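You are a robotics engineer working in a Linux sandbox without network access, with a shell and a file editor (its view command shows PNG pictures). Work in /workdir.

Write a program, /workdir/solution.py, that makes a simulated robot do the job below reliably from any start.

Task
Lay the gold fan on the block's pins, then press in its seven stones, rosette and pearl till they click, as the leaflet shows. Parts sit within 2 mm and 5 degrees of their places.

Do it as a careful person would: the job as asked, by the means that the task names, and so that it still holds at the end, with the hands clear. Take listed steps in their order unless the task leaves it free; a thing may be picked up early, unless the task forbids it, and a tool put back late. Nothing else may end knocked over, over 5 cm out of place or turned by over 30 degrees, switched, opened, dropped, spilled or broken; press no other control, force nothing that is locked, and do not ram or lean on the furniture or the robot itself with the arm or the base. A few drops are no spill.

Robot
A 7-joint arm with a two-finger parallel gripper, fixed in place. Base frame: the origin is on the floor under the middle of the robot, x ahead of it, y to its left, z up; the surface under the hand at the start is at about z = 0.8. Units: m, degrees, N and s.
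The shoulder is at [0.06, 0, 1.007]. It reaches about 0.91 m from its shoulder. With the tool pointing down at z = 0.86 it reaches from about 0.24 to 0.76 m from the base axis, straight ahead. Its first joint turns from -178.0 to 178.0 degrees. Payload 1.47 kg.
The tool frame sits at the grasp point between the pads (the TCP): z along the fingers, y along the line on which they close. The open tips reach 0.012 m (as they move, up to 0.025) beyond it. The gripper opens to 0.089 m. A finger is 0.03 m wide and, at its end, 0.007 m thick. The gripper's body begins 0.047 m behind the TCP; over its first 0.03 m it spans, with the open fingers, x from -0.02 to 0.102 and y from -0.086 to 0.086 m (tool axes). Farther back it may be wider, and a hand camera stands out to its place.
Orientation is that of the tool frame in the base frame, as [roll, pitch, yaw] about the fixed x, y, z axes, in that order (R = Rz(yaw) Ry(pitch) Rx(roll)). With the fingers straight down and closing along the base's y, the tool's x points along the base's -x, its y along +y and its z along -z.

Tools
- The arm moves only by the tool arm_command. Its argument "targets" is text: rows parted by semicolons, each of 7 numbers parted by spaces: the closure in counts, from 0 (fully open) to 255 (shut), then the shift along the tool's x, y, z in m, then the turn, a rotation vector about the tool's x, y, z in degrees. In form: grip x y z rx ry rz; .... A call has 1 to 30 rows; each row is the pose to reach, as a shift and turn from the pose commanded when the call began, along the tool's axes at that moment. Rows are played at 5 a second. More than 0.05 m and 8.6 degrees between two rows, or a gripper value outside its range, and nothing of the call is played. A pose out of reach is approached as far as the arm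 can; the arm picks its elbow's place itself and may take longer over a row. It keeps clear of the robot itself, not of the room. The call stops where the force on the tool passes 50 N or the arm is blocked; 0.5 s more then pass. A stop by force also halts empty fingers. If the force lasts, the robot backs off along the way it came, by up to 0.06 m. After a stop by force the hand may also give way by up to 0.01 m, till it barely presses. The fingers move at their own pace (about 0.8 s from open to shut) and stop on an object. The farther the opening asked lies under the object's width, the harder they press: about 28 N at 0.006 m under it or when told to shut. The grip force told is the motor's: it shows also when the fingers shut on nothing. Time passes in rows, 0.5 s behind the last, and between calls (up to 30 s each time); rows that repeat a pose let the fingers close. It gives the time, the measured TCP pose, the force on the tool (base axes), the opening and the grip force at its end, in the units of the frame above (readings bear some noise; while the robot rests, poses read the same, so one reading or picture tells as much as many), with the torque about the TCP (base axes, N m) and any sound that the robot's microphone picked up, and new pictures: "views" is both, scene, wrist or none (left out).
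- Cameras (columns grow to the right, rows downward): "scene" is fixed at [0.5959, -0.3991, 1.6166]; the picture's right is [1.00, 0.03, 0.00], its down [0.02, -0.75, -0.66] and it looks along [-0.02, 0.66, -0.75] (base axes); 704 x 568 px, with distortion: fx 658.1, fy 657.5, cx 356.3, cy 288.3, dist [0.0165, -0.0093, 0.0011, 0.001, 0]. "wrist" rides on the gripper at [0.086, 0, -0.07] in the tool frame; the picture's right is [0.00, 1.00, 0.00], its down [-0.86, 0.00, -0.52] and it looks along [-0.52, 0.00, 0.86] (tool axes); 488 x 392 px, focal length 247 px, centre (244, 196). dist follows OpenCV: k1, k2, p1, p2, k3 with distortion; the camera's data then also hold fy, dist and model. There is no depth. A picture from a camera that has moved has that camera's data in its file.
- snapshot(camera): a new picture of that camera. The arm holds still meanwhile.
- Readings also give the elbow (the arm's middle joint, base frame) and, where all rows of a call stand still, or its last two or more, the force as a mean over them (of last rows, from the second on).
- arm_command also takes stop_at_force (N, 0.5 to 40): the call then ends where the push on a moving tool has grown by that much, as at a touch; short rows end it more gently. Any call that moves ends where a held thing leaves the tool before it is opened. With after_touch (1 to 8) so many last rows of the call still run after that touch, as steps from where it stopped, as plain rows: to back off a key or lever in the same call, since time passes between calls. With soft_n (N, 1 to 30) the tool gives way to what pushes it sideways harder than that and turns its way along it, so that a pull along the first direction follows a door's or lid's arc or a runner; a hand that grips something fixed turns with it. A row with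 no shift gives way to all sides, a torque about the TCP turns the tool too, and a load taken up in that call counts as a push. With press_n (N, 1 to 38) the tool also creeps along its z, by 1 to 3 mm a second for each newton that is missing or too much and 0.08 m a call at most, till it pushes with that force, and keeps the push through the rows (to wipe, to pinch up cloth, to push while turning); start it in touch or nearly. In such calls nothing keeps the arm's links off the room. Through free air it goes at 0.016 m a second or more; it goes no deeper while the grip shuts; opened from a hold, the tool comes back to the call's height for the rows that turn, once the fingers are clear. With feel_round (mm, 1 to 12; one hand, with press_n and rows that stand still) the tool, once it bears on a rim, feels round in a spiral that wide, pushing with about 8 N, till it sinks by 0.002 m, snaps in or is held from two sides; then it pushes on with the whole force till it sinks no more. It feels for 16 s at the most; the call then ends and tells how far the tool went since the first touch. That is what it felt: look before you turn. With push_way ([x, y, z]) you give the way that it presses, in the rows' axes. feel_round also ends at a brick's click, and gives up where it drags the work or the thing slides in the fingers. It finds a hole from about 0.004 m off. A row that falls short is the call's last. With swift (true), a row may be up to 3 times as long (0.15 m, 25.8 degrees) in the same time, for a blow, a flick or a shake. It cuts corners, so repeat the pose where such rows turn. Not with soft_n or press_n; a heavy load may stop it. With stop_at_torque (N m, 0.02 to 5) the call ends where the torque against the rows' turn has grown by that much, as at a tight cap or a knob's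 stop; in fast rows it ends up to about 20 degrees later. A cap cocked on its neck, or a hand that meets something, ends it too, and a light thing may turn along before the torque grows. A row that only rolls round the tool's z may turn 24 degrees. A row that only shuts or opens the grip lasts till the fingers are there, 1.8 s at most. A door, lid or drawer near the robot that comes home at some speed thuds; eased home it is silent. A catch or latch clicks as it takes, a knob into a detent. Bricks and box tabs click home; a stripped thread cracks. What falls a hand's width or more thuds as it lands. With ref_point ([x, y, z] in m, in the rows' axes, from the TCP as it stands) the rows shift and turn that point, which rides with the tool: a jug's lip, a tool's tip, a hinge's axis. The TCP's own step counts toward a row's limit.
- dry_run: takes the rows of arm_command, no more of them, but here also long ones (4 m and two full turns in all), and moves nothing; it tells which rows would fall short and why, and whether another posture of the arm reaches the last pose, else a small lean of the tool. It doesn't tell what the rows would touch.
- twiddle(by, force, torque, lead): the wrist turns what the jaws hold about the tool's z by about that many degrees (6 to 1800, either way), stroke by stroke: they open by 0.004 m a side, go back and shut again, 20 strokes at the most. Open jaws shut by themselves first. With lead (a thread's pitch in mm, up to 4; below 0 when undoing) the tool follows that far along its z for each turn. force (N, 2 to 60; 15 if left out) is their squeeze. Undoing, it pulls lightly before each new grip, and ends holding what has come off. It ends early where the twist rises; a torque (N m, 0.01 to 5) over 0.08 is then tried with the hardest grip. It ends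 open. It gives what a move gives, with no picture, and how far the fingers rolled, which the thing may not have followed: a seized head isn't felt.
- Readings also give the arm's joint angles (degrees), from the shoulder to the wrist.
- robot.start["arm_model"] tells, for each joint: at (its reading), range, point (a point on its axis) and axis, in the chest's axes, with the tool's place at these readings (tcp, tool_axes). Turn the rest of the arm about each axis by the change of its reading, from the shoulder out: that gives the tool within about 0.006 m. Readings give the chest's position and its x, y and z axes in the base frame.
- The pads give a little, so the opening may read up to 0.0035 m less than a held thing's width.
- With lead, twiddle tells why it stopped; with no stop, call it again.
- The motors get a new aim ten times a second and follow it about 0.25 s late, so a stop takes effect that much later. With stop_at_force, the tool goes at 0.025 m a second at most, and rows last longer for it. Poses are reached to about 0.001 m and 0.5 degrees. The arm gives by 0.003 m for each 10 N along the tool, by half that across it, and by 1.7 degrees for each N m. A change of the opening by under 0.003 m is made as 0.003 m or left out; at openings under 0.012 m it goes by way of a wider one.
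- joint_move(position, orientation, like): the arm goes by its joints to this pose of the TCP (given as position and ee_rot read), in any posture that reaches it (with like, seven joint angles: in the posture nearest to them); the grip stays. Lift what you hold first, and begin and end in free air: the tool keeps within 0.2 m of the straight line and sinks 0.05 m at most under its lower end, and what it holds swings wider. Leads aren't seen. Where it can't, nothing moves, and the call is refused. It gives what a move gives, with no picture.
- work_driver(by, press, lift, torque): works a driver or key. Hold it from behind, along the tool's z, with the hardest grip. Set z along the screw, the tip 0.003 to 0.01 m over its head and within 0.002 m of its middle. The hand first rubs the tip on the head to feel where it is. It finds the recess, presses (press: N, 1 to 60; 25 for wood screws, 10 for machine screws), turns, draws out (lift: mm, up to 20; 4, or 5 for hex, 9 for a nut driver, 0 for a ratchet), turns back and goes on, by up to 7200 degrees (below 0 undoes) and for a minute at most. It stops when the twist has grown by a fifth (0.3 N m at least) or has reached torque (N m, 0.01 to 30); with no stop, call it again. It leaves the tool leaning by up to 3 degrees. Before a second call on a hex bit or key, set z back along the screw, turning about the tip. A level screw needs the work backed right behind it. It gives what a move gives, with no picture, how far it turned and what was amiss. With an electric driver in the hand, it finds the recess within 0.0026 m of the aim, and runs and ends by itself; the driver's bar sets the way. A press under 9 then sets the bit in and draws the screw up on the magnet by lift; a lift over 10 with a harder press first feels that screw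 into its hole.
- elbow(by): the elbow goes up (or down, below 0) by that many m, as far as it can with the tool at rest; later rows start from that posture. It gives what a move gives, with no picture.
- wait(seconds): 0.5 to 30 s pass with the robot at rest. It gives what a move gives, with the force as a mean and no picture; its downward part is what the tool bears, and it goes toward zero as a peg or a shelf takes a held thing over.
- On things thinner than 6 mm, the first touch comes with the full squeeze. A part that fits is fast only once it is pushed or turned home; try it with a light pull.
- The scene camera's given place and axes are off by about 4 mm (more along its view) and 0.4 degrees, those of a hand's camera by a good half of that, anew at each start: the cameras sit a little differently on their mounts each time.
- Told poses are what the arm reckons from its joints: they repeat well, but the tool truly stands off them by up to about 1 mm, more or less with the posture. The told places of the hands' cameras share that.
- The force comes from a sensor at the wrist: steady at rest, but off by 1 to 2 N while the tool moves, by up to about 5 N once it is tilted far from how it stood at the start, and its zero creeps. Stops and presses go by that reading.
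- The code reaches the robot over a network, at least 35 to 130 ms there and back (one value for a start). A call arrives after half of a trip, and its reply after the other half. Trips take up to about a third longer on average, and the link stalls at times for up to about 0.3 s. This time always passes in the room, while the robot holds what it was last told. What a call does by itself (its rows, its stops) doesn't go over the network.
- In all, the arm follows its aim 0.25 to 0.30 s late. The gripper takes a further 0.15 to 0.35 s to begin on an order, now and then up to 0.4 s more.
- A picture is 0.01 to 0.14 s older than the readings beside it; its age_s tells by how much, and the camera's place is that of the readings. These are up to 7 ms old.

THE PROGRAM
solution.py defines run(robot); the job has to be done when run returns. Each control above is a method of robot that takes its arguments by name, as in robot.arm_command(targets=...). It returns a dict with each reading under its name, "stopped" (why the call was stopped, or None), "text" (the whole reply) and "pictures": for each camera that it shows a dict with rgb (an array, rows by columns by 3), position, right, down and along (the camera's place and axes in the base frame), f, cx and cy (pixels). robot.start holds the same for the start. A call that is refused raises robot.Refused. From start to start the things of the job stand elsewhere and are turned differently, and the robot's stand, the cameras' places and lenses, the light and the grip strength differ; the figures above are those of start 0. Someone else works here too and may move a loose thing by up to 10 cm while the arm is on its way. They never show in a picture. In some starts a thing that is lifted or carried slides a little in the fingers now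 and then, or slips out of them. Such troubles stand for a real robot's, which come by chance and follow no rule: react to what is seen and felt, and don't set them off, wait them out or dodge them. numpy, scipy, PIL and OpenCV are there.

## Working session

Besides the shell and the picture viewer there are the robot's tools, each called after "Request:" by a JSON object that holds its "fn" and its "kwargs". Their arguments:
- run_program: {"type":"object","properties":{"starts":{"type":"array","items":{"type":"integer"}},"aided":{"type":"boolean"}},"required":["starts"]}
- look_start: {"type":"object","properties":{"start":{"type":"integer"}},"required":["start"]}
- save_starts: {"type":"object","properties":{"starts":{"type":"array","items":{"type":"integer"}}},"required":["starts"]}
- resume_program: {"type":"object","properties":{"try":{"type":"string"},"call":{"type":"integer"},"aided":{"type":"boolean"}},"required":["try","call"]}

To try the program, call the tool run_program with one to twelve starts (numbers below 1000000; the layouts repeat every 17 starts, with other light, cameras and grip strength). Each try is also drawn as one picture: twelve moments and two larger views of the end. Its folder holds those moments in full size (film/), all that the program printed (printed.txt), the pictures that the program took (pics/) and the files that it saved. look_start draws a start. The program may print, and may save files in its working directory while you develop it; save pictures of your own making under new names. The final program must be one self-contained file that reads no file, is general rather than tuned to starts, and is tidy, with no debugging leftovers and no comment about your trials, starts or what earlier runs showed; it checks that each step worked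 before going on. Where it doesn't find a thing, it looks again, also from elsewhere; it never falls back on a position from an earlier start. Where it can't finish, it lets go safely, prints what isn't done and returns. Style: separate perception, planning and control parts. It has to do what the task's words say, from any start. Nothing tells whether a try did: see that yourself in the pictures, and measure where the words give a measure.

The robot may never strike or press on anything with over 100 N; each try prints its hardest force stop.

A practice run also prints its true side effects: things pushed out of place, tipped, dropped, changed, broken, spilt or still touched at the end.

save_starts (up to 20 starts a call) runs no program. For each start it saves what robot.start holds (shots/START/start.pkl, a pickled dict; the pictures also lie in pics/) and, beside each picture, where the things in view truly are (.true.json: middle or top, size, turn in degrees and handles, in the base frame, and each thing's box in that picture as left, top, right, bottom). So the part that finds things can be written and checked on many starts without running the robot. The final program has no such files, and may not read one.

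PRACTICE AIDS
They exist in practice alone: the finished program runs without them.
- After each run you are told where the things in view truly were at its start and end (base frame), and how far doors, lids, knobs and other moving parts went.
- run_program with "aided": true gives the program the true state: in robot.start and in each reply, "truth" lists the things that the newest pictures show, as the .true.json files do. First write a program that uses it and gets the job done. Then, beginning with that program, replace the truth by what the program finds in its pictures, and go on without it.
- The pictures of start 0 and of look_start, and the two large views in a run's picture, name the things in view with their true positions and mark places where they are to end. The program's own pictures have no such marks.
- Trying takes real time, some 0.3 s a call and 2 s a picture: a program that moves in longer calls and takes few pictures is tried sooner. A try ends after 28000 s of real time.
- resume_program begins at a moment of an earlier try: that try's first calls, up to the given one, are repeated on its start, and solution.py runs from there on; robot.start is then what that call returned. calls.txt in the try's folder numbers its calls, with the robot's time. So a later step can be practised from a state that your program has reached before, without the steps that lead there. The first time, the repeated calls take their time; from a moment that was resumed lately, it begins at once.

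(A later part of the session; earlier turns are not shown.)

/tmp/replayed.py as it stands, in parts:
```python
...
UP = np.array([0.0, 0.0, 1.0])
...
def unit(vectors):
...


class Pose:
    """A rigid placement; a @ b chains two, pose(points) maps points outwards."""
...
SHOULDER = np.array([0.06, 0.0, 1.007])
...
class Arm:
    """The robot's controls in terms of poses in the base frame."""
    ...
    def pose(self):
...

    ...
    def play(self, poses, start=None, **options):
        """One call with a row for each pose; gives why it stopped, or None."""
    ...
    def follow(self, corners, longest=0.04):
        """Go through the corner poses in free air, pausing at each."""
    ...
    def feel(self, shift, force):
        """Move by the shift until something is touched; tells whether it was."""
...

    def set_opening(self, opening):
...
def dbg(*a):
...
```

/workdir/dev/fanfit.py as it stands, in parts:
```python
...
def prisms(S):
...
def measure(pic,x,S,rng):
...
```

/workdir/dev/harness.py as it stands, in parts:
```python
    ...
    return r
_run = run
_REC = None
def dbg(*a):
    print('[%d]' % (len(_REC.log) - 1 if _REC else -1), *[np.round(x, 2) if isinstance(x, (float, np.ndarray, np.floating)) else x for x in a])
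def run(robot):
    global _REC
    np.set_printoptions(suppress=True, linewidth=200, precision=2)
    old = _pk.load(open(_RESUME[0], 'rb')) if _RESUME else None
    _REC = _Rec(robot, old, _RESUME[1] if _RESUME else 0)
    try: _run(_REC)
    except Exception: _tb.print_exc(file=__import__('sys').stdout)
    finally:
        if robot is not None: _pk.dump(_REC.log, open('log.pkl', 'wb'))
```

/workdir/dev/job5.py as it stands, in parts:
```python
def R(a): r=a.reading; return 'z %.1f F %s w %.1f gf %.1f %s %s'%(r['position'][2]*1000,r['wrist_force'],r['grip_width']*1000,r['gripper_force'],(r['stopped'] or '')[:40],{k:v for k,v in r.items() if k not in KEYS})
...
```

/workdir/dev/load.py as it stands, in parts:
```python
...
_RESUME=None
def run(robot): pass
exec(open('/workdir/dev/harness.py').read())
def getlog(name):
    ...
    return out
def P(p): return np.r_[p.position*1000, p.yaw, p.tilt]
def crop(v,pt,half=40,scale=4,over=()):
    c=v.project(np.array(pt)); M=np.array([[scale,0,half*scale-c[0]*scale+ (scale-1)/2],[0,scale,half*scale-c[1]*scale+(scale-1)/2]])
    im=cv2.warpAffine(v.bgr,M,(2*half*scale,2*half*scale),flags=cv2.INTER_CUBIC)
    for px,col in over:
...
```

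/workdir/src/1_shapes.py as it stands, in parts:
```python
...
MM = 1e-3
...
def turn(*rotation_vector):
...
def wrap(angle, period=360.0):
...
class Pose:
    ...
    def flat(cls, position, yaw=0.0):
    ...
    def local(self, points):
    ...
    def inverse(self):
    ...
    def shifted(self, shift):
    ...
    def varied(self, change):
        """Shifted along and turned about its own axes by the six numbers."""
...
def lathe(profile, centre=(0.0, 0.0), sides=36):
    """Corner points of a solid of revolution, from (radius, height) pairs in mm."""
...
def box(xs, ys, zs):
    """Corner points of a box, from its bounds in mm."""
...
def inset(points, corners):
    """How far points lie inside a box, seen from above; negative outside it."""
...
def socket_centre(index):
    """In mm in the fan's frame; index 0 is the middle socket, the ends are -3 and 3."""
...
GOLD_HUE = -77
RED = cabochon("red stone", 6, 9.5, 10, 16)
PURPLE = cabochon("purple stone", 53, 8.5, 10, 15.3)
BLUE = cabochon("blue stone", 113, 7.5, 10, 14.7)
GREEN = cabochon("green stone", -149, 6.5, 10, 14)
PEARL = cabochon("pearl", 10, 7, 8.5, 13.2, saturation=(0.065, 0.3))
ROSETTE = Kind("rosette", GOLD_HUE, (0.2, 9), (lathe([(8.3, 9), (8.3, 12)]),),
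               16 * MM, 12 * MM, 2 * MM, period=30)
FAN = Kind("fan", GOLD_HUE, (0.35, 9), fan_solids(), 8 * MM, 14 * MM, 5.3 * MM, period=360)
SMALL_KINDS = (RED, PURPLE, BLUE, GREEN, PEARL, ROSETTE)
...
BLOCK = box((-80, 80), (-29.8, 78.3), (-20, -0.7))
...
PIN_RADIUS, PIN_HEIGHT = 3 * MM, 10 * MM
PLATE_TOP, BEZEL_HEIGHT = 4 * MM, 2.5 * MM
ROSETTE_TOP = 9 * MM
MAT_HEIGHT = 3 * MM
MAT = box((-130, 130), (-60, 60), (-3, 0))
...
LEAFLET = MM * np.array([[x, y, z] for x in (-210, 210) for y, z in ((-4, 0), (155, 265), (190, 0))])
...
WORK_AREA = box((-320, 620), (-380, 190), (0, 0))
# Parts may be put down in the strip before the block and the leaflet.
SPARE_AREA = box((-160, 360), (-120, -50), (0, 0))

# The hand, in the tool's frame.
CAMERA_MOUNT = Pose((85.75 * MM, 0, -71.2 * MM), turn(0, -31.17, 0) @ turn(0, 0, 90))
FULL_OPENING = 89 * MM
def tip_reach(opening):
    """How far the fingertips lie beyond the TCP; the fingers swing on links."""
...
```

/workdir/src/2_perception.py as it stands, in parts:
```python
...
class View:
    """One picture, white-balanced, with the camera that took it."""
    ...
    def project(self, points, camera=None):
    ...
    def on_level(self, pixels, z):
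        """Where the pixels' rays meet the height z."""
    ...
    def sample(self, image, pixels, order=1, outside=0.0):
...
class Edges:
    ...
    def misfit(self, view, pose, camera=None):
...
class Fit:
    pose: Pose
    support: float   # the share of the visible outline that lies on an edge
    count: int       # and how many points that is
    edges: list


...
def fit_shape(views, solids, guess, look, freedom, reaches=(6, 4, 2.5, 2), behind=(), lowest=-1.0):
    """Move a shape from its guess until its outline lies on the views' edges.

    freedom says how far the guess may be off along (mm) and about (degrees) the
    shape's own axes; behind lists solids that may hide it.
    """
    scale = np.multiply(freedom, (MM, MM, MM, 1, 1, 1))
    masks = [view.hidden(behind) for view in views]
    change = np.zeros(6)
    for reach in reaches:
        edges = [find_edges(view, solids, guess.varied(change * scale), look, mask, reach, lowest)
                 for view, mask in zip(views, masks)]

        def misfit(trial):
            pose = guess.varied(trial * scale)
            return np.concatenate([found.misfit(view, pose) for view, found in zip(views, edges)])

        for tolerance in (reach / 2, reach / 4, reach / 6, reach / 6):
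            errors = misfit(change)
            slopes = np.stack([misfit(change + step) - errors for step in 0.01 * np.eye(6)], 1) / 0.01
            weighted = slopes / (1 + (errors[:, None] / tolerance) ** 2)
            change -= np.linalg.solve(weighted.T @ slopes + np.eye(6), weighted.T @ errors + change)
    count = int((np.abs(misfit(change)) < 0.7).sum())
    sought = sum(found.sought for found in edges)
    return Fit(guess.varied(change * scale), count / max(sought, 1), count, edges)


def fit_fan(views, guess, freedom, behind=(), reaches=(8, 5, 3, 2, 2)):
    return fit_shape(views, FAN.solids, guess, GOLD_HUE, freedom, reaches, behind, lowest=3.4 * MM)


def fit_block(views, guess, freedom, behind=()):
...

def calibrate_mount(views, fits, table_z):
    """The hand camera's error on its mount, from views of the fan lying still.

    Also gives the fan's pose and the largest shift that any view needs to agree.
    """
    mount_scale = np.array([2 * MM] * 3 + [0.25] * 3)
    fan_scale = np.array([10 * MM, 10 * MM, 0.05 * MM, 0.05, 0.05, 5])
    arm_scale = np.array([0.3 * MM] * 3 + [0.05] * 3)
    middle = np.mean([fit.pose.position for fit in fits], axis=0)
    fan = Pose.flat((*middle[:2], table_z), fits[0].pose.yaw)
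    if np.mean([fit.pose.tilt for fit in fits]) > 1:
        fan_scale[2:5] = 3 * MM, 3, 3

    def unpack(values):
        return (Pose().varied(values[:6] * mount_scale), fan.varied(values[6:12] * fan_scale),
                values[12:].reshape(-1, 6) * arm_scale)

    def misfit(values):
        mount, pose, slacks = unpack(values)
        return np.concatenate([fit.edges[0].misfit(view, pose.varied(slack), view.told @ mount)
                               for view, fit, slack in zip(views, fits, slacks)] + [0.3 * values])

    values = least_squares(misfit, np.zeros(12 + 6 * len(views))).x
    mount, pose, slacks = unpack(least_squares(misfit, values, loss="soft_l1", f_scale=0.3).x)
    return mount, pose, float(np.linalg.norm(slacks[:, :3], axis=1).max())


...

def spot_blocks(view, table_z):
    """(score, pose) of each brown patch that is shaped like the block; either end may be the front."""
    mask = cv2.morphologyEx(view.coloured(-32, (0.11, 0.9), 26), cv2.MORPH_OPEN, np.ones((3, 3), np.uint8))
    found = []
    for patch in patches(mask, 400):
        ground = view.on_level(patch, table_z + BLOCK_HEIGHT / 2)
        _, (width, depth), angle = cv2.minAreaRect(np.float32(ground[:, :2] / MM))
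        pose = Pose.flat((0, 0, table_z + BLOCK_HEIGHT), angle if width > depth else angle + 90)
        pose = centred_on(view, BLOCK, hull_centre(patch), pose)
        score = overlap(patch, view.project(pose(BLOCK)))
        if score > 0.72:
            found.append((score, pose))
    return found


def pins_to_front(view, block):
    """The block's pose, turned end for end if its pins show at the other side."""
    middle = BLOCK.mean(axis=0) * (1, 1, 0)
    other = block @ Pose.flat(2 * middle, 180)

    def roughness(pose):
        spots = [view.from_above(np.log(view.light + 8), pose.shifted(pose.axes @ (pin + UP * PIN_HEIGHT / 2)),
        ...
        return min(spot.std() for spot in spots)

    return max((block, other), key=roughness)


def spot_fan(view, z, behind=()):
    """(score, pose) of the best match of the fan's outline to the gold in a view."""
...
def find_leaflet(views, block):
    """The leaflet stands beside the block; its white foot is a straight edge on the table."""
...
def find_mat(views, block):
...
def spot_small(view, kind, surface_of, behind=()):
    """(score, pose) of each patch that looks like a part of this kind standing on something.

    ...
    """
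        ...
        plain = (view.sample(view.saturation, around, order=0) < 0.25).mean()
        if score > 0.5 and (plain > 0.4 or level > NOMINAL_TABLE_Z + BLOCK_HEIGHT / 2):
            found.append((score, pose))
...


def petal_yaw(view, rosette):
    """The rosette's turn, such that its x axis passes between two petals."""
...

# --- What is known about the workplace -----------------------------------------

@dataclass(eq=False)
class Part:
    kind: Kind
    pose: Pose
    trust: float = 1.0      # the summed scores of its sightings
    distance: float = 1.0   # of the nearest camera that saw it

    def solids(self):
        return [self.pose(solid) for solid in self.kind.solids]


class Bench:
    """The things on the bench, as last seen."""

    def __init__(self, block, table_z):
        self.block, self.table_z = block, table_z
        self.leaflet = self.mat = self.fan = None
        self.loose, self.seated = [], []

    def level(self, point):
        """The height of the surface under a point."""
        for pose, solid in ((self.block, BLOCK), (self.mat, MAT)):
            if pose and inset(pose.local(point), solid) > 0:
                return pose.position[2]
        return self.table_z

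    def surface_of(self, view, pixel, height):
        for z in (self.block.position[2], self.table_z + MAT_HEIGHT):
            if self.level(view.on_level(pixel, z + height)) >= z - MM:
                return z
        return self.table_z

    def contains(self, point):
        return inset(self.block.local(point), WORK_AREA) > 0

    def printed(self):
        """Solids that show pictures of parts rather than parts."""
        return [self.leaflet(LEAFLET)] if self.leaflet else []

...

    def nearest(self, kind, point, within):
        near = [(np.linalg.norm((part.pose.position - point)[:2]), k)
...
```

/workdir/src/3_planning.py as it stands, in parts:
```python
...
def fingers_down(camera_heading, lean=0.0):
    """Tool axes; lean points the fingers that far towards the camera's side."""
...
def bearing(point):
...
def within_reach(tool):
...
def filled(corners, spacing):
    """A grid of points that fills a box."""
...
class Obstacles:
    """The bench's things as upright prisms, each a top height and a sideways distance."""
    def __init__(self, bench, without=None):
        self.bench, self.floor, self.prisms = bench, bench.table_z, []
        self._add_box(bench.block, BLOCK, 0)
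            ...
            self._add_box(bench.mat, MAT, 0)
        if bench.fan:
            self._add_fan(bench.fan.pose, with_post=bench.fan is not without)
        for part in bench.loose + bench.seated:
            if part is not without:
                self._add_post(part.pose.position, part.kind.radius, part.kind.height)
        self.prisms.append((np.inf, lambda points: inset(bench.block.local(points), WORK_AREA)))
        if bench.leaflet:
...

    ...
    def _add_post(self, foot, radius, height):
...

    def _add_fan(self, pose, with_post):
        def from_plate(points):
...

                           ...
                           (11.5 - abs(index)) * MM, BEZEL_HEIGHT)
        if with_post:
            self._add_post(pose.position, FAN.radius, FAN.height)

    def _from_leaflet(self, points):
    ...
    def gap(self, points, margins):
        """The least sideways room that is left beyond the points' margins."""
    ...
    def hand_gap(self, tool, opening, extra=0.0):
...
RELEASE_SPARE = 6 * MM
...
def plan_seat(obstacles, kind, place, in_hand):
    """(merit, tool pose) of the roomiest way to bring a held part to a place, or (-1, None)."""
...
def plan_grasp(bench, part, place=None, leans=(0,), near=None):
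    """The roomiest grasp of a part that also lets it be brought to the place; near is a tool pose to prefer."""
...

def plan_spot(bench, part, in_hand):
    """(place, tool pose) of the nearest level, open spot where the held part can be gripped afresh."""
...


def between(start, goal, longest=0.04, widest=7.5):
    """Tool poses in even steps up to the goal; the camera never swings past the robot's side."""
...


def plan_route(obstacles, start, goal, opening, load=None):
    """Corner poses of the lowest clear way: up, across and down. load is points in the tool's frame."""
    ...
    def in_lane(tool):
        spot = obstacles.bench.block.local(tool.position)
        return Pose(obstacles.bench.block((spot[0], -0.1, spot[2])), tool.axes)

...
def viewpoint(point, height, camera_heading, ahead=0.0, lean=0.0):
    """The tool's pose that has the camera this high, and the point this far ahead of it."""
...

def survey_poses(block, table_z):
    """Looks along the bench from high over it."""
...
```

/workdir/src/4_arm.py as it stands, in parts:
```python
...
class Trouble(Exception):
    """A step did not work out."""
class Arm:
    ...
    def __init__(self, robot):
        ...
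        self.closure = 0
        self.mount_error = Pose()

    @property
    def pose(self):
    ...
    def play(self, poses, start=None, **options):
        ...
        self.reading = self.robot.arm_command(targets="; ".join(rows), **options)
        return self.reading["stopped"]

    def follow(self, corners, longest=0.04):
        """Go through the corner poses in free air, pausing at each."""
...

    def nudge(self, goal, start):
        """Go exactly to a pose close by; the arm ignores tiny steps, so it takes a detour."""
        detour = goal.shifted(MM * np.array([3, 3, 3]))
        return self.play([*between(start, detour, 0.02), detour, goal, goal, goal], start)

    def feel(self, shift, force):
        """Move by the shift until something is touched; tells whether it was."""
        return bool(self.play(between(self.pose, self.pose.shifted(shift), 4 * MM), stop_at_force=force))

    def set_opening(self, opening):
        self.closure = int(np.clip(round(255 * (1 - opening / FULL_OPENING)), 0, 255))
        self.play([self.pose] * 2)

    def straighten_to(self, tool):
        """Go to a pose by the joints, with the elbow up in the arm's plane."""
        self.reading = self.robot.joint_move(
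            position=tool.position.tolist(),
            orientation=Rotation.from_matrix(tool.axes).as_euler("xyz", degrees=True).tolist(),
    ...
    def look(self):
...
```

```bash
cd /workdir; cat dev/job2.py > dev/job5.py; cat >> dev/job5.py <<'E'
def run(robot):
    arm=Arm(robot); arm.closure=255; arm.play([arm.pose]); p0=arm.pose; dbg(R(arm))
    way=unit(-UP-.25*unit((p0.position-SHOULDER)*(1,1,0)))
    def S(): dbg(arm.reading['time'],R(arm)[:60],arm.reading.get('heard'),(arm.pose.position-p0.position)*1000)
    for F in (8,12):
        arm.play([arm.pose]*4,press_n=F,push_way=(way@arm.pose.axes).tolist()); S()
    arm.set_opening(.038); S()
    arm.follow([Pose(p0.position+UP*.014,p0.axes)]); arm.set_opening(0); S()
    arm.feel(-UP*.01,3); S()
    for F in (12,16,20,24,28,32):
        arm.play([arm.pose]*4,press_n=F,push_way=(way@arm.pose.axes).tolist()); S()
    arm.follow([Pose(p0.position+UP*.03,p0.axes)]); S()
E
python3 dev/build.py job=dev/job5.py
```

```text
1124 lines
```

Request:
{"fn": "resume_program", "kwargs": {"try": "013_start0", "call": 138}}

```text
start 0: the program ran to its end; ended at 232 s after 14 calls; force stops 0; side effects: fan rosette is still touched; picture: runs/015_start0/film.png
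truly, at the start (base frame, m): fan setting middle [0.453, 0.337, 0.807], turned 142.0 degrees; green stone middle [0.533, 0.274, 0.807], turned 145.0 degrees; blue stone middle [0.71, 0.008, 0.809], turned 30.0 degrees; purple stone middle [0.526, 0.164, 0.808], turned 24.0 degrees; red stone middle [0.547, 0.24, 0.808], turned 131.0 degrees; purple stone middle [0.668, 0.07, 0.811], turned 106.0 degrees; blue stone middle [0.702, 0.145, 0.81], turned 46.0 degrees; green stone middle [0.734, -0.03, 0.807], turned -108.0 degrees; rosette middle [0.727, 0.081, 0.809], turned 105.0 degrees; pearl middle [0.663, 0.16, 0.81], turned -28.0 degrees
truly, at the end (base frame, m): fan setting middle [0.544, 0.388, 0.827], turned -45.0 degrees; green stone middle [0.533, 0.274, 0.807], turned 145.0 degrees; blue stone middle [0.71, 0.008, 0.809], turned 30.0 degrees; purple stone middle [0.575, 0.389, 0.831], turned 131.0 degrees; red stone middle [0.563, 0.407, 0.831], turned 99.0 degrees; purple stone middle [0.545, 0.419, 0.831], turned 69.0 degrees; blue stone middle [0.702, 0.145, 0.81], turned 46.0 degrees; green stone middle [0.734, -0.03, 0.807], turned -108.0 degrees; rosette middle [0.526, 0.371, 0.834], turned 132.0 degrees; pearl middle [0.663, 0.16, 0.81], turned -28.0 degrees; leaflet middle [0.83, 0.229, 0.933], turned -45.0 degrees
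[1] z 857.7 F [-0.5, -0.6, -0.7] w 32.0 gf 27.8  {}
[2] 215.5 z 855.9 F [-3.4, -2.2, 9.3] w 32.0 gf 27.9  {} None [ 0.1 -0.1 -1.8]
[3] 216.9 z 855.8 F [-3.0, -1.6, 12.6] w 32.0 gf 28.2  {} None [ 0.  -0.1 -1.9]
[4] 219.1 z 856.0 F [0.2, 0.0, -0.2] w 38.1 gf 0.0  {} None [-0.1 -0.2 -1.7]
[6] 221.9 z 863.6 F [0.0, 0.6, 0.9] w 0.0 gf 22.2 stopped in row 2: th snap [-0.7 -1.5  5.9]
[7] 222.9 z 863.6 F [-0.5, 0.0, 0.7] w 0.0 gf 22.1 stopped in row 2: t None [-0.9 -1.8  5.9]
[8] 224.3 z 863.3 F [-2.5, -2.5, 13.5] w 0.0 gf 22.3  {} None [-0.7 -1.7  5.6]
[9] 225.7 z 863.3 F [-4.0, -2.4, 17.6] w 0.0 gf 22.1  {} None [-0.7 -1.7  5.6]
[10] 227.1 z 863.2 F [-4.6, -3.7, 22.6] w 0.0 gf 22.5  {} None [-0.8 -1.8  5.5]
[11] 228.5 z 863.2 F [-4.5, -3.4, 25.9] w 0.0 gf 22.1  {} None [-0.8 -1.8  5.5]
[12] 229.9 z 863.2 F [-5.7, -5.0, 31.5] w 0.0 gf 22.2  {} None [-0.9 -1.8  5.5]
[13] 231.3 z 863.2 F [-7.1, -5.0, 35.4] w 0.0 gf 22.2  {} None [-0.9 -1.9  5.5]
[14] 232.3 z 863.8 F [2.0, 0.5, 2.9] w 0.0 gf 22.5  {} None [-2.7 -3.   6.1]
```

```bash
cd /workdir/dev; python3 - <<'E'
from load import *
L=getlog(15)
for n in range(1,15):
    e=L[n]; r=e['reply']; print(n,e['kw']['targets'].split(';')[-1][:40],r['position'],r['wrist_force'],[l for l in r['text'].split('\n') if l.split(':')[0] not in ('time','position','ee_rot','wrist_force','mean force','ft_torque','grip_width','gripper_force','joint angles','elbow','chest position','chest axes',"joints allow a turn about the tool's z of")])
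L=getlog(13)
for n in range(144,148):
    e=L[n]; r=e['reply']; print(n,e['kw'].get('targets','').split(';')[-1][:40],r.get('position'))
E
```

```text
1 255 0.00000 0.00000 0.00000 0.00000 0.00 [0.5281, 0.3719, 0.8577] [-0.5, -0.6, -0.7] []
2  255 0.00000 0.00000 0.00000 0.00000 0.0 [0.5282, 0.3718, 0.8559] [-3.4, -2.2, 9.3] []
3  255 0.00000 0.00000 0.00000 0.00000 0.0 [0.5281, 0.3718, 0.8558] [-3.0, -1.6, 12.6] []
4  146 0.00000 0.00000 0.00000 0.00000 0.0 [0.528, 0.3717, 0.856] [0.2, 0.0, -0.2] []
5  146 0.00032 -0.00002 -0.01570 -0.00000  [0.5266, 0.3707, 0.8618] [0.2, 0.1, -0.1] []
6  255 0.00000 0.00000 0.00000 0.00000 0.0 [0.5274, 0.3704, 0.8636] [0.0, 0.6, 0.9] ['heard: snap', 'stopped in row 2: the held thing left the tool; the commanded pose is now the measured one']
7  255 0.00014 0.00000 0.01000 0.00000 0.0 [0.5272, 0.3701, 0.8636] [-0.5, 0.0, 0.7] ["stopped in row 2: the force on the tool changed by as much as was asked; the commanded pose now lies on the row's line, as far along as the tool got"]
8  255 0.00000 0.00000 0.00000 0.00000 0.0 [0.5274, 0.3702, 0.8633] [-2.5, -2.5, 13.5] []
9  255 0.00000 0.00000 0.00000 0.00000 0.0 [0.5274, 0.3702, 0.8633] [-4.0, -2.4, 17.6] []
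10  255 0.00000 0.00000 0.00000 0.00000 0.0 [0.5273, 0.3701, 0.8632] [-4.6, -3.7, 22.6] []
11  255 0.00000 0.00000 0.00000 0.00000 0.0 [0.5273, 0.3701, 0.8632] [-4.5, -3.4, 25.9] []
12  255 0.00000 0.00000 0.00000 0.00000 0.0 [0.5272, 0.3701, 0.8632] [-5.7, -5.0, 31.5] []
13  255 0.00000 0.00000 0.00000 0.00000 0.0 [0.5272, 0.37, 0.8632] [-7.1, -5.0, 35.4] []
14  255 0.00219 -0.00062 -0.02448 0.00026 - [0.5254, 0.3689, 0.8638] [2.0, 0.5, 2.9] []
144  255 0.00000 0.00000 0.00000 0.00000 0.0 [0.5309, 0.3746, 0.8468]
145  None
146  146 0.00000 0.00000 0.00000 0.00000 0.0 [0.5309, 0.3743, 0.8472]
147  146 0.00026 0.00005 -0.03000 0.00000 0. [0.5289, 0.3722, 0.854]
```

```bash
cd /workdir; python3 - <<'E'
import re
s=open('src/1_shapes.py').read()
s=s.replace('''ROSETTE_TOP = 9 * MM
''','''SNAP_TRAVEL = 1.2 * MM   # a part rests this far over its place until it is pressed home
''')
s=s.replace('''# The hand, in the tool's frame.''','''# The leaflet's steps after the first: each part, and its foot's place in the fan's frame.
SETTINGS = [((RED, PURPLE, BLUE, GREEN)[abs(index)], MM * np.array([*socket_centre(index), 3.0]))
            for index in (0, 1, -1, 2, -2, 3, -3)]
SETTINGS += [(ROSETTE, UP * 7.8 * MM), (PEARL, UP * 16.9 * MM)]

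# The hand, in the tool's frame.''')
open('src/1_shapes.py','w').write(s)

s=open('src/2_perception.py').read()
a=s.index('# --- What is known about the workplace')
s=s[:a]+'''# --- What is known about the workplace -----------------------------------------

@dataclass(eq=False)
class Part:
    kind: Kind
    pose: Pose
    trust: float = 1.0      # grows with each sighting, falls when it is missed
    distance: float = 1.0   # of the camera that gave its pose

    def solids(self):
        return [self.pose(solid) for solid in self.kind.solids]


def turned_round(block):
    return block @ Pose.flat(2 * BLOCK.mean(axis=0) * (1, 1, 0), 180)


def facing_robot(block):
    return block if block.axes[:, 1] @ block.position > 0 else turned_round(block)


class Bench:
    """The things on the bench, as last seen."""

    def __init__(self, block):
        self.block = block
        self.frame = facing_robot(block)   # x along the bench, y away from the robot
        self.leaflet = self.mat = None
        self.loose, self.seated = [], []

    @property
    def fan(self):
        return next((part for part in self.seated + self.loose if part.kind is FAN), None)

    def level(self, point):
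        """The height of the surface under a point."""
        for pose, solid in ((self.block, BLOCK), (self.mat, MAT)):
            if pose and inset(pose.local(point), solid) > 0:
                return pose.position[2]
        return TABLE_Z

    def surface_of(self, view, pixel, height):
        for z in (self.block.position[2], TABLE_Z + MAT_HEIGHT):
            if self.level(view.on_level(pixel, z + height)) >= z - MM:
                return z
        return TABLE_Z

    def stands_level(self, part):
        """Whether the part's whole foot is on one surface."""
        rim = part.pose.position + lathe([(part.kind.radius / MM + 0.5, 0)], sides=12)
        return (len({self.level(point) for point in rim}) == 1 and part.pose.tilt < 8
                and abs(part.pose.position[2] - self.level(part.pose.position)) < 2 * MM)

    def covers(self, kind=None):
        """Solids in front of which no part of this kind is looked for."""
        others = [part for part in self.seated + self.loose
                  if (part.kind is FAN and kind is ROSETTE) or (part.kind is kind and part in self.seated)]
        return [self.leaflet(LEAFLET)] * bool(self.leaflet) + [s for part in others for s in part.solids()]

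    def note_fan(self, view):
        """Bring the loose fan up to date with a view; gives it if it shows."""
        score, pose = spot_fan(view, TABLE_Z, self.covers())
        if score < 0.7 or inset(self.frame.local(pose.position), WORK_AREA) < 0:
            return None
        if not self.fan:
            self.loose.append(Part(FAN, pose))
        self.fan.pose = Pose.flat((*pose.position[:2], TABLE_Z), pose.yaw)
        return self.fan

    def note(self, view):
        """Bring the small loose parts up to date with a view; gives those that show."""
        sighted = []
        for kind in SMALL_KINDS:
            for score, pose in spot_small(view, kind, self.surface_of, self.covers(kind)):
                distance = np.linalg.norm(pose.position - view.camera.position)
                if inset(self.frame.local(pose.position), WORK_AREA) < 0 or distance > 0.55:
                    continue
                part = self.nearest(kind, pose.position, 12 * MM)
                if not part:
                    part = Part(kind, pose, trust=0.0)
                    self.loose.append(part)
                part.trust = min(part.trust + score ** 3, 2.0)
                if distance < part.distance + 0.02 or np.linalg.norm(pose.position - part.pose.position) > 6 * MM:
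                    part.pose, part.distance = Pose(pose.position, part.pose.axes), distance
                sighted.append(part)
        hidden = view.hidden([self.block(BLOCK), *self.covers()], grow=8)
        for part in self.loose:
            middle = part.pose(UP * part.kind.height / 2)
            if (part.kind is not FAN and part not in sighted and np.linalg.norm(middle - view.camera.position) < 0.35
                    and not view.sample(hidden, view.project(middle[None]), order=0, outside=1)[0]):
                part.trust /= 3
        self.loose = [part for part in self.loose if part.trust > 0.1]
        return sighted

    def nearest(self, kind, point, within):
        near = [part for part in self.loose
                if part.kind is kind and np.linalg.norm((part.pose.position - point)[:2]) < within]
        return min(near, key=lambda part: np.linalg.norm(part.pose.position - point), default=None)

    def likeliest(self, kind):
        return max((part for part in self.loose if part.kind is kind), key=lambda part: part.trust, default=None)
'''
s=s.replace('''    middle = BLOCK.mean(axis=0) * (1, 1, 0)
    other = block @ Pose.flat(2 * middle, 180)

    def roughness''','''    def roughness''').replace("max((block, other), key=roughness)","max((block, turned_round(block)), key=roughness)")
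s=s.replace('''def fit_fan(views, guess, freedom, behind=(), reaches=(8, 5, 3, 2, 2)):
    return fit_shape(views, FAN.solids, guess, GOLD_HUE, freedom, reaches, behind, lowest=3.4 * MM)
''','''def fit_fan(views, guess, freedom, behind=(), look=GOLD_HUE):
    return fit_shape(views, FAN.solids, guess, look, freedom, (8, 5, 3, 2, 2), behind, lowest=3.4 * MM)


def fit_part(views, kind, guess, freedom):
    if kind is FAN:
        return fit_fan(views, guess, freedom)
    return fit_shape(views, kind.solids, guess, kind.hue, freedom, (7, 4, 3, 2))
''')
s=s.replace("def calibrate_mount(views, fits, table_z):","def calibrate_mount(views, fits):").replace("def spot_blocks(view, table_z):","def spot_blocks(view):").replace("table_z","TABLE_Z").replace("NOMINAL_TABLE_Z","TABLE_Z")
open('src/2_perception.py','w').write(s)
s=open('src/1_shapes.py').read().replace("NOMINAL_TABLE_Z","TABLE_Z")
s=s.replace("SPARE_AREA = box((-160, 360), (-120, -50), (0, 0))","SPARE_AREA = box((-220, 380), (-165, 100), (0, 0))").replace("# Parts may be put down in the strip before the block and the leaflet.","# Parts may be put down in this area round the block, which is well away from the bench's edges.")
open('src/1_shapes.py','w').write(s)

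s=open('src/3_planning.py').read()
s=s.replace('''        self.bench, self.floor, self.prisms = bench, bench.table_z, []''','''        self.bench, self.prisms = bench, []''')
s=s.replace('''        if bench.fan:
            self._add_fan(bench.fan.pose, with_post=bench.fan is not without)
        for part in bench.loose + bench.seated:
            if part is not without:
                self._add_post(part.pose.position, part.kind.radius, part.kind.height)
        self.prisms.append((np.inf, lambda points: inset(bench.block.local(points), WORK_AREA)))''','''        if bench.fan:
            self._add_fan_plate(bench.fan.pose)
        for part in bench.loose + bench.seated:
            if part is not without and part.trust > 0.25:
                self._add_post(part.pose.position, part.kind.radius, part.kind.height)
        self.prisms.append((np.inf, lambda points: inset(bench.frame.local(points), WORK_AREA)))''')
s=s.replace("def _add_fan(self, pose, with_post):","def _add_fan_plate(self, pose):").replace('''        if with_post:
            self._add_post(pose.position, FAN.radius, FAN.height)
''','').replace("bench.table_z","TABLE_Z").replace("self.floor","TABLE_Z")
s=s.replace("obstacles.bench.block.local(tool.position)","obstacles.bench.frame.local(tool.position)").replace("obstacles.bench.block((spot[0]","obstacles.bench.frame((spot[0]")
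a=s.index('def plan_spot'); b=s.index('def between(')
s=s[:a]+'''def plan_spot(bench, kind, now, in_hand):
    """(place, tool pose) of the nearest level, open spot where the held part can be gripped afresh."""
    obstacles = Obstacles(bench)
    footprint = np.vstack([lathe([(radius, 1)], sides=16) for radius in (kind.radius / MM + 4, 0, 22, 32, 42)])
    if kind is FAN:
        footprint = np.vstack([footprint, np.vstack(FAN.solids)[::5] * (1.1, 1.1, 0) + UP * MM])
    spots = bench.frame(filled(SPARE_AREA, (10, 10, 1)))
    for spot in spots[np.argsort(np.linalg.norm((spots - now.position)[:, :2], axis=1))]:
        place = Pose.flat((*spot[:2], bench.level(spot)), now.yaw)
        points = place(footprint)
        if (place.position[2] < bench.block.position[2] and inset(bench.frame.local(points), SPARE_AREA).min() > 0
                and within_reach(Pose(place.position + UP * 0.1, fingers_down(bearing(spot))))
                and within_reach(Pose(place.position + unit(spot - SHOULDER) * 0.03, fingers_down(bearing(spot))))
                and all(bench.level(point) == place.position[2] for point in points[:16])
                and obstacles.gap(points, np.zeros(len(points))) > 0):
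            tool = plan_seat(obstacles, kind, place, in_hand)[1]
            if tool:
                return place, tool
    return None, None


'''+s[b:]
a=s.index('def survey_poses')
s=s[:a]+'''def plan_look(bench, point, heights, camera_heading, ahead, opening):
    """A clear pose for looking at a point, with the camera as near to that heading as can be."""
    obstacles = Obstacles(bench)
    for lean, height, off in itertools.product((0, 15), heights, (0, 30, -30, 60, -60, 90, -90, 135, -135, 180)):
        tool = viewpoint(point, height, camera_heading + off, ahead, lean)
        if within_reach(tool) and obstacles.hand_gap(tool, opening, extra=8 * MM) > 0:
            return tool
    return None


def along_bench(frame, spot, height, side=1):
    """A look along the bench from over a spot of the bench's frame."""
    point = np.append(frame((*spot, 0))[:2], TABLE_Z)
    outwards = bearing(point)
    return viewpoint(point, height, outwards + np.clip(wrap(frame.yaw + 90 + 90 * side - outwards), -105, 105))


def survey_poses(frame):
    return [along_bench(frame, (x, -0.06), 0.3) for x in (-0.2, 0.0, 0.22)]


def search_poses(bench, around):
    """Looks for a missing part: round the point where it last was, then all over from both sides."""
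    poses = [] if around is None else [
        plan_look(bench, around, (0.24, 0.3), bearing(around) + side, 0.05, FULL_OPENING / 2) for side in (90, -90)]
    poses += survey_poses(bench.frame)
    poses += [along_bench(bench.frame, spot, 0.22, side=-1)
              for spot in ((0.46, -0.1), (0.3, -0.1), (0.14, -0.1), (0.0, 0.05), (-0.05, -0.1))]
    obstacles = Obstacles(bench)
    return [tool for tool in poses
            if tool and within_reach(tool) and obstacles.hand_gap(tool, FULL_OPENING, extra=8 * MM) > 0]


def sweep_poses(start):
    """High looks all round the robot's front, the nearest first."""
    for outwards in sorted(range(-120, 121, 30), key=lambda angle: abs(angle - bearing(start))):
        yield Pose(SHOULDER + turn(0, 0, outwards) @ (0.4, 0, 0.14), fingers_down(outwards + 90))
'''
open('src/3_planning.py','w').write(s)

s=open('src/4_arm.py').read()
s=s.replace('''        self.mount_error = Pose()
''','''        self.mount_error = Pose()
        self.snaps = 0
''')
s=s.replace('''        return self.reading["stopped"]

    def follow''','''        self.snaps += any(sound in str(self.reading.get("heard")) for sound in ("snap", "click"))
        return self.reading["stopped"]

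    def follow''')
s=s.replace('''    def feel(self, shift, force):
        """Move by the shift until something is touched; tells whether it was."""
        return bool(self.play(between(self.pose, self.pose.shifted(shift), 4 * MM), stop_at_force=force))
''','''    def feel(self, shift, force):
        """Move by the shift until something is touched; tells whether it was."""
        return bool(self.play(between(self.pose, self.pose.shifted(shift), 3 * MM), stop_at_force=force))

    def press(self, force):
        """Push straight down until the force is reached, then ease off.

        The arm bends outwards under load, so its aim goes inwards as well.
        """
        way = -UP - 0.28 * unit((self.pose.position - SHOULDER) * (1, 1, 0))
        self.play([self.pose.shifted(way * step * 1.6 * MM) for step in range(1, 31)], stop_at_force=force)
''')
open('src/4_arm.py','w').write(s)
E
cat > src/5_job.py <<'E'


class Job:
    """The steps of the job, each checked before the next."""

    def __init__(self, robot):
        self.robot, self.arm = robot, Arm(robot)
        self.bench = None
        self.held = None        # a Part whose pose is in the tool's frame
        self.last_seen = None   # where the part that is being worked on last was

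    # --- Moving ---

    def go(self, goal):
        if goal is None:
            raise Trouble("there is no room for the hand")
        load = None if not self.held else np.vstack(self.held.solids() + [self.held.pose(lathe([(8, 0)]))])[::5]
        route = plan_route(Obstacles(self.bench), self.arm.pose, goal, self.arm.opening, load)
        if route is None:
            raise Trouble("there is no clear way")
        self.arm.follow(route, 0.025 if self.held else 0.04)
        if np.linalg.norm(self.arm.pose.position - goal.position) > 5 * MM:
            raise Trouble("the arm fell short")

    def rise(self, height):
        self.arm.follow([self.arm.pose.shifted(UP * height)], 0.02)

    def look_at(self, point, heights, camera_heading, ahead):
        self.go(plan_look(self.bench, point, heights, camera_heading, ahead, self.arm.opening))
        return self.arm.look()

    # --- Getting to know the bench ---

    def find_block(self):
        """Roughly, from the first pictures or else from a sweep round the robot."""
        pictures, here = self.robot.start["pictures"], self.arm.pose.position
        views = [View(pictures["scene"]), View(pictures["wrist"], self.arm.opening)]
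        self.arm.straighten_to(Pose((*here[:2], max(here[2], TABLE_Z + 0.3)), fingers_down(bearing(here) + 90)))
        for tool in [None, *sweep_poses(here)]:
            if tool:
                self.arm.follow([tool])
                views = [self.arm.look()]
            block = best_block(views)
            if block:
                return block
        raise Trouble("the block is nowhere to be seen")

    def survey(self):
        rough, views = self.find_block(), []
        for tool in survey_poses(facing_robot(rough)):
            self.arm.follow([tool])
            views.append(self.arm.look())
        self.bench = bench = Bench(fit_block(views, best_block(views) or rough, (10, 10, 0, 0, 0, 3)).pose)
        bench.leaflet = find_leaflet(views, bench.frame)
        any(bench.note_fan(view) for view in views)
        self.calibrate()
        for view in views:
            view.camera = view.told @ self.arm.mount_error
        bench.leaflet, bench.mat = find_leaflet(views, bench.frame), find_mat(views, bench.frame)
        self.measure_block()
        for view in views:
            bench.note(view)
        dbg('leaflet', bench.leaflet and bench.frame.local(bench.leaflet.position) * 1000, 'mat', bench.mat and bench.frame.local(bench.mat.position) * 1000, [(p.kind.name[:3], round(p.trust, 1)) for p in bench.loose])

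    def calibrate(self):
        """Find how the hand camera sits on its mount, by looking at the fan from three sides."""
        for _ in range(4):
            views, fits = [], []
            for side in (100, 0, -100):
                middle = self.seek(FAN).pose((0, 0.025, 0))
                view = self.look_at(middle, (0.17, 0.22), bearing(middle) + side, 0.06)
                if not self.bench.note_fan(view):
                    self.bench.loose.remove(self.bench.fan)
                    continue
                views.append(view)
                fits.append(fit_fan([view], self.bench.fan.pose, (5, 5, 3, 1, 1, 3)))
            if len(views) == 3:
                mount_error, pose, disagreement = calibrate_mount(views, fits)
                dbg('mount', mount_error.position * 1000, disagreement * 1000, [round(f.support, 2) for f in fits], P(pose))
                if disagreement < 1 * MM and np.linalg.norm(mount_error.position) < 10 * MM:
                    self.arm.mount_error, self.bench.fan.pose = mount_error, pose
                    return
        raise Trouble("the looks at the fan disagree")

    def measure_block(self):
        bench = self.bench
        for side in (0, 180, 60, 120):
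            view = self.look_at(bench.block(BLOCK.mean(axis=0) * (1, 1, 0)), (0.17, 0.22), bench.frame.yaw + side, 0.07)
            fit = fit_block([view], best_block([view]) or bench.block, (5, 5, 0, 0, 0, 2),
                            bench.fan.solids() if bench.fan else [])
            dbg('block', P(fit.pose), fit.support, fit.count)
            if fit.support > 0.55:
                bench.block, bench.frame = pins_to_front(view, fit.pose), facing_robot(fit.pose)
                return
        raise Trouble("the block's edges do not show")

    # --- Finding a part ---

    def seek(self, kind):
        """The likeliest loose part of a kind, looking about for one if none is known."""
        for tool in [] if self.bench.likeliest(kind) else search_poses(self.bench, self.last_seen):
            self.go(tool)
            view = self.arm.look()
            self.bench.note_fan(view) if kind is FAN else self.bench.note(view)
            if self.bench.likeliest(kind):
                break
        if not self.bench.likeliest(kind):
            raise Trouble(f"no {kind.name} is to be seen")
        return self.bench.likeliest(kind)

    def choose_grasp(self, part, place, near=None):
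        """(grasp, whether it can take the part straight to its place)."""
        grasp = self.bench.stands_level(part) and plan_grasp(self.bench, part, place, near=near)
        if grasp:
            return grasp, True
        grasp = plan_grasp(self.bench, part, leans=(0, 8, 14, 20, 26), near=near)
        if not grasp:
            raise Trouble(f"the {part.kind.name} cannot be gripped where it lies")
        return grasp, False

    def approach(self, part, place):
        """Measure a part from two sides and stop over it: (grasp, whether it is direct, last view)."""
        kind, bench = part.kind, self.bench
        self.last_seen = part.pose.position
        grasp, direct = self.choose_grasp(part, place)
        self.arm.set_opening(grasp.opening)
        if kind is FAN:
            first = self.look_at(part.pose((0, 0.025, 0)), (0.17, 0.22), grasp.tool.yaw, 0.06)
        else:
            first = self.look_at(part.pose.position, (0.14, 0.18, 0.24), grasp.tool.yaw, 0.015)
        if part not in ([bench.note_fan(first)] if kind is FAN else bench.note(first)):
            bench.forget(part)
            raise Trouble(f"the {kind.name} is not where it was")
        part.pose = measure([first], part).pose
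        for _ in range(3):
            grasp, direct = self.choose_grasp(part, place, near=self.arm.pose)
            self.go(grasp.tool.shifted(UP * 0.025))
            view = self.arm.look()
            bench.note(view)
            fit = measure([first, view], part)
            dbg(kind.name, Q(fit.pose), fit.support, fit.count, 'level', bench.level(fit.pose.position) * 1000)
            if min(fit.shares) < 0.3:
                bench.forget(part)
                raise Trouble(f"the {kind.name} is not where it was")
            part.pose = fit.pose
            grasp, direct = self.choose_grasp(part, place, near=view.tool)
            if abs(wrap(grasp.tool.yaw - view.tool.yaw)) < 20:
                break
        else:
            self.go(grasp.tool.shifted(UP * 0.025))
        return grasp, direct

    # --- Handling a part ---

    def grip(self, part, grasp):
        arm, kind = self.arm, part.kind
        dbg('grasp', P(grasp.tool), grasp.opening * 1000, grasp.room * 1000, grasp.tool.local(part.pose.position) * 1000)
        if abs(arm.opening - grasp.opening) > 1.5 * MM:
            arm.set_opening(grasp.opening)
        arm.nudge(grasp.tool.shifted(UP * 0.015))
        if arm.feel(-UP * 0.015, 5) and arm.pose.position[2] > grasp.tool.position[2] + 1.5 * MM:
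            raise Trouble(f"the fingers met something over the {kind.name}")
        arm.set_opening(0)
        if abs(arm.opening - 2 * kind.radius) > 3 * MM:
            raise Trouble(f"the fingers closed to {arm.opening / MM:.0f} mm instead of on the {kind.name}")
        in_hand = arm.look().tool.inverse() @ part.pose
        self.held = Part(kind, in_hand.shifted((0, -in_hand.position[1], 0)))
        self.bench.forget(part)
        self.rise(0.012)

    def check_hold(self, view):
        """Bring the held part's pose up to date; it may have slid in the fingers."""
        kind = self.held.kind
        if self.arm.opening < kind.radius:
            raise Trouble(f"the {kind.name} has slipped out")
        fit = measure_held(view, self.held)
        dbg('held', self.held.pose.position * 1000, '->', view.tool.local(fit.pose.position) * 1000, fit.pose.tilt, fit.support, fit.count)
        if fit.support > 0.45:
            self.held.pose = view.tool.inverse() @ fit.pose

    def release(self):
        """Let the held part go, and give it with its pose in the base frame."""
        part, self.held = Part(self.held.kind, self.arm.pose @ self.held.pose, trust=2.0), None
        self.arm.set_opening(self.arm.opening + RELEASE_SPARE)
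        return part

    def put_down(self):
        """Stand the held part on an open spot close by."""
        kind, now = self.held.kind, self.arm.pose @ self.held.pose
        upright = self.arm.pose.inverse() @ Pose.flat(now.position, now.yaw)
        place, tool = plan_spot(self.bench, kind, now, upright)
        if not tool:
            raise Trouble(f"there is no room to put the {kind.name} down")
        dbg('spot', P(place))
        self.go(tool.shifted(UP * 0.008))
        self.arm.feel(-UP * 0.016, 3)
        part = self.release()
        part.pose = place
        self.bench.loose.append(part)
        self.rise(0.022)

    def fetch(self, kind, place):
        """End up holding a part of this kind in a way that suits the place."""
        for _ in range(3):
            part = self.seek(kind)
            grasp, direct = self.approach(part, place)
            self.grip(part, grasp)
            if direct:
                return
            self.put_down()
        raise Trouble(f"the {kind.name} could not be taken up well")

    def bring_over(self, place, height):
        """Hold the part over a place, and give the view from there."""
        for _ in range(2):
            planned = self.held.pose
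            tool = plan_seat(Obstacles(self.bench), self.held.kind, place, planned)[1]
            self.go(tool and tool.shifted(UP * height))
            self.arm.nudge(tool.shifted(UP * height))
            view = self.arm.look()
            self.check_hold(view)
            if np.linalg.norm(self.held.pose.position - planned.position) < 3 * MM:
                break
        return view

    def lower(self, view, place, clear):
        """Line the held part up this far over the place and lower it; gives how high it stopped."""
        now = view.tool @ self.held.pose
        period = self.held.kind.period
        yaw = now.yaw + wrap(place.yaw - now.yaw, period) if period else now.yaw
        self.arm.nudge(Pose.flat(place.position + UP * clear, yaw) @ self.held.pose.inverse(), view.tool)
        self.arm.feel(-UP * (clear + 6 * MM), 6)
        return self.arm.pose(self.held.pose.position)[2] - place.position[2]

    def push_home(self, part, camera_heading):
        """Press on the top of a part with the shut fingers; tells whether it clicked."""
        arm, snaps = self.arm, self.arm.snaps
        self.rise(0.016)
        arm.set_opening(0)
        top = part.pose(UP * (part.kind.height + SNAP_TRAVEL))
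        tool = Pose(top + UP * (tip_reach(0) + 4 * MM), fingers_down(camera_heading))
        arm.nudge(tool)
        arm.feel(-UP * 0.01, 4)
        high = arm.pose.position[2] - tip_reach(0) - top[2]
        for force in (24, 34):
            if arm.snaps == snaps and high < 2 * MM:
                arm.press(force)
                dbg('push', force, high * 1000, (arm.pose.position[2] - tip_reach(0) - top[2]) * 1000, arm.snaps - snaps, arm.reading['wrist_force'])
        return arm.snaps > snaps

    # --- The leaflet's steps ---

    def lay_fan(self):
        bench = self.bench
        self.fetch(FAN, bench.block)
        view = self.bring_over(bench.block, PIN_HEIGHT + 6 * MM)
        high = self.lower(view, bench.block, PIN_HEIGHT + 3 * MM)
        dbg('fan high', high * 1000)
        if high > 2.5 * MM:
            raise Trouble("the fan does not go over the pins")
        bench.loose.append(self.release())
        self.rise(0.05)
        fit = fit_fan([self.arm.look()], bench.block, (2, 2, 2, 2, 2, 2), look="bright")
        off = bench.block.inverse() @ fit.pose
        dbg('fan off', P(off), fit.support, fit.count)
        if fit.support < 0.4 or np.linalg.norm(off.position) > 3 * MM or off.tilt > 2.5 or abs(off.yaw) > 2.5:
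            raise Trouble("the fan does not lie flat on the pins")
        bench.forget(bench.fan)
        bench.seated.append(Part(FAN, Pose.flat((*fit.pose.position[:2], bench.block.position[2]), fit.pose.yaw)))

    def set_part(self, kind, spot):
        arm, bench = self.arm, self.bench
        self.fetch(kind, bench.fan.pose @ Pose(spot))
        view = self.bring_over(bench.fan.pose @ Pose(spot), 0.016)
        covers = [s for part in bench.seated[1:] for s in part.solids()] + [view.tool(s) for s in self.held.solids()]
        fit = fit_fan([view], bench.fan.pose, (1, 1, 0.2, 0, 0, 0.4), covers, look="bright")
        dbg('fan', (fit.pose.position - bench.fan.pose.position) * 1000, fit.pose.yaw - bench.fan.pose.yaw, fit.support, fit.count)
        place = (fit.pose if fit.support > 0.5 and fit.count > 60 else bench.fan.pose) @ Pose(spot)
        place.position[2] = bench.block.position[2] + spot[2]
        snaps = arm.snaps
        high = self.lower(view, place, 9 * MM if kind is ROSETTE else 6.5 * MM) - SNAP_TRAVEL
        dbg('high', high * 1000, arm.reading['wrist_force'])
        if kind is not ROSETTE and arm.snaps == snaps and high < 4 * MM:
            arm.press(20)
            dbg('pressed', (arm.pose(self.held.pose.position) - place.position) * 1000, arm.snaps - snaps, arm.reading['wrist_force'], arm.reading['stopped'][:30] if arm.reading['stopped'] else None)
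        if arm.snaps == snaps and high > 2.5 * MM:
            raise Trouble(f"the {kind.name} does not go into its place")
        part = self.release()
        part.pose = place
        if arm.snaps == snaps and not self.push_home(part, arm.pose.yaw):
            bench.loose.append(part)
            raise Trouble(f"the {kind.name} did not click")
        bench.seated.append(part)
        self.rise(0.02)

    def recover(self):
        """Get the hand empty and clear after a step went wrong."""
        if self.held and self.arm.opening < self.held.kind.radius:
            self.last_seen, self.held = self.arm.pose(self.held.pose.position), None
            self.last_seen[2] = TABLE_Z
        if self.held:
            self.rise(0.012)
            self.put_down()
        else:
            self.arm.set_opening(self.arm.opening + RELEASE_SPARE)
            self.rise(0.03)

    def attempt(self, step, *arguments):
        for _ in range(6):
            try:
                return step(*arguments)
            except Trouble as trouble:
                print(f"Trying again: {trouble}.")
                dbg('trouble')
                self.recover()
        raise Trouble("too many tries")

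    def finish(self):
        self.rise(0.1)


def run(robot):
    job = Job(robot)
    try:
        job.survey()
        job.attempt(job.lay_fan)
        for kind, spot in SETTINGS:
            job.attempt(job.set_part, kind, spot)
        print("Done: the fan is on its pins and all nine parts have clicked in.")
    except Trouble as trouble:
        print(f"Not finished: {trouble}.")
    job.finish()
E
python3 - <<'E'
s=open('/workdir/src/2_perception.py').read()
s=s.replace('''    def nearest(self, kind''','''    def forget(self, part):
        self.loose = [other for other in self.loose if other is not part]

    def nearest(self, kind''')
s=s.replace('''def pins_to_front(''','''def best_block(views):
    found = [(score, pose) for view in views for score, pose in spot_blocks(view)
             if 0.3 < np.linalg.norm(pose.position[:2]) < 0.85]
    return max(found, key=lambda pair: pair[0])[1] if found else None


def pins_to_front(''')
s=s.replace('''    count: int       # and how many points that is
''','''    count: int       # and how many points that is
    shares: list     # the support in each view
''')
s=s.replace('''    count = int((np.abs(misfit(change)) < 0.7).sum())
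    sought = sum(found.sought for found in edges)
    return Fit(guess.varied(change * scale), count / max(sought, 1), count, edges)''','''    pose = guess.varied(change * scale)
    counts = [int((np.abs(found.misfit(view, pose)) < 0.7).sum()) for view, found in zip(views, edges)]
    sought = [max(found.sought, 1) for found in edges]
    return Fit(pose, sum(counts) / sum(sought), sum(counts), list(np.divide(counts, sought)), edges)''')
s=s.replace('''def turned_round(block):''','''def measure(views, part):
    """Fit a loose part to close views, the first of them from straight above."""
    if part.kind is FAN:
        return fit_fan(views, part.pose, (4, 4, 1, 1, 1, 3))
    fit = fit_part(views, part.kind, part.pose, (3, 3, 0 if len(views) == 1 else 1, 0, 0, 0))
    if part.kind is ROSETTE:
        fit.pose = Pose.flat(fit.pose.position, petal_yaw(views[-1], fit.pose))
    return fit


def measure_held(view, held):
    """Fit a held part; the pads fix it across the fingers only."""
    guess = view.tool @ held.pose
    if held.kind is FAN:
        return fit_fan([view], guess, (3, 3, 2, 3, 3, 3))
    along_tool = Pose.flat(guess.position, view.tool.yaw)
    fit = fit_part([view], held.kind, along_tool, (1.0, 0.3, 0.6, 0, 0, 0))
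    fit.pose = Pose(fit.pose.position, guess.axes)
    return fit


def turned_round(block):''')
open('/workdir/src/2_perception.py','w').write(s)
s=open('/workdir/src/4_arm.py').read()
s=s.replace('''    def nudge(self, goal, start):''','''    def nudge(self, goal, start=None):''').replace('''        return self.play([*between(start, detour, 0.02), detour, goal, goal, goal], start)''','''        if self.play([*between(start or self.pose, detour, 0.02), detour, goal, goal, goal], start):
            raise Trouble("the arm was stopped: " + self.reading["stopped"])''')
open('/workdir/src/4_arm.py','w').write(s)
s=open('/workdir/dev/harness.py').read()
s=s.replace("_run = run\n","""def P(p): return np.r_[p.position*1000, p.yaw, p.tilt]
def Q(p): return np.r_[p.position*1000, Rotation.from_matrix(p.axes).as_euler('xyz',degrees=True)]
_run = run
""")
s=s.replace("    print('[%d]'","    _DBG.append(' '.join(map(str,('[%d]'").replace("else x for x in a])","else x for x in a]))))\n    if _LOUD: print(_DBG[-1])")
s=s.replace("_REC = None\n","_REC = None; _DBG = []; _LOUD = False\n").replace("    global _REC\n","    global _REC, _LOUD\n    _LOUD = robot is None\n")
s=s.replace("        if robot is not None: _pk.dump(_REC.log, open('log.pkl', 'wb'))","        if robot is not None: _pk.dump(_REC.log, open('log.pkl', 'wb')); open('dbg.txt','w').write('\\n'.join(_DBG)+'\\n')")
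open('/workdir/dev/harness.py','w').write(s)
s=open('/workdir/dev/load.py').read().replace("def run(robot): pass\n","")
open('/workdir/dev/load.py','w').write(s)
E
python3 dev/build.py; python3 -m pyflakes solution.py 2>&1 | head
```

```text
1495 lines
python3.13: No module named pyflakes
```

Request:
{"fn": "run_program", "kwargs": {"starts": [17]}}

```text
start 17: the program ran to its end; ended at 334 s after 223 calls; force stops 0; side effects: none; picture: runs/016_start17/film.png
truly, at the start (base frame, m): fan setting middle [0.453, 0.337, 0.807], turned 142.0 degrees; green stone middle [0.533, 0.274, 0.807], turned 145.0 degrees; blue stone middle [0.71, 0.008, 0.809], turned 30.0 degrees; purple stone middle [0.526, 0.164, 0.808], turned 24.0 degrees; red stone middle [0.547, 0.24, 0.808], turned 131.0 degrees; purple stone middle [0.668, 0.07, 0.811], turned 106.0 degrees; blue stone middle [0.702, 0.145, 0.81], turned 46.0 degrees; green stone middle [0.734, -0.03, 0.807], turned -108.0 degrees; rosette middle [0.727, 0.081, 0.809], turned 105.0 degrees; pearl middle [0.663, 0.16, 0.81], turned -28.0 degrees
truly, at the end (base frame, m): fan setting middle [0.544, 0.389, 0.827], turned -45.0 degrees; green stone middle [0.533, 0.274, 0.807], turned 145.0 degrees; blue stone middle [0.71, 0.008, 0.809], turned 30.0 degrees; purple stone middle [0.551, 0.183, 0.811], turned 33.0 degrees; red stone middle [0.563, 0.408, 0.831], turned -148.0 degrees; purple stone middle [0.575, 0.39, 0.831], turned -135.0 degrees; blue stone middle [0.702, 0.145, 0.81], turned 46.0 degrees; green stone middle [0.734, -0.03, 0.807], turned -108.0 degrees; rosette middle [0.727, 0.081, 0.809], turned 105.0 degrees; pearl middle [0.663, 0.16, 0.81], turned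 -28.0 degrees; leaflet middle [0.83, 0.229, 0.933], turned -45.0 degrees
truly, parts that move: left low cupboard door turns from 0 (shut) to 108 (open) degrees: 0 at the start, 0 to 0 on the way, 0 at the end; right low cupboard door turns from 0 (shut) to 108 (open) degrees: 0 at the start, 0 to 0 on the way, 0 at the end
Trying again: there is no room for the hand.
Trying again: there is no room for the hand.
Trying again: there is no room for the hand.
Trying again: there is no room for the hand.
Trying again: there is no room for the hand.
Trying again: there is no room for the hand.
Trying again: there is no room for the hand.
Trying again: there is no room for the hand.
Not finished: too many tries.
```

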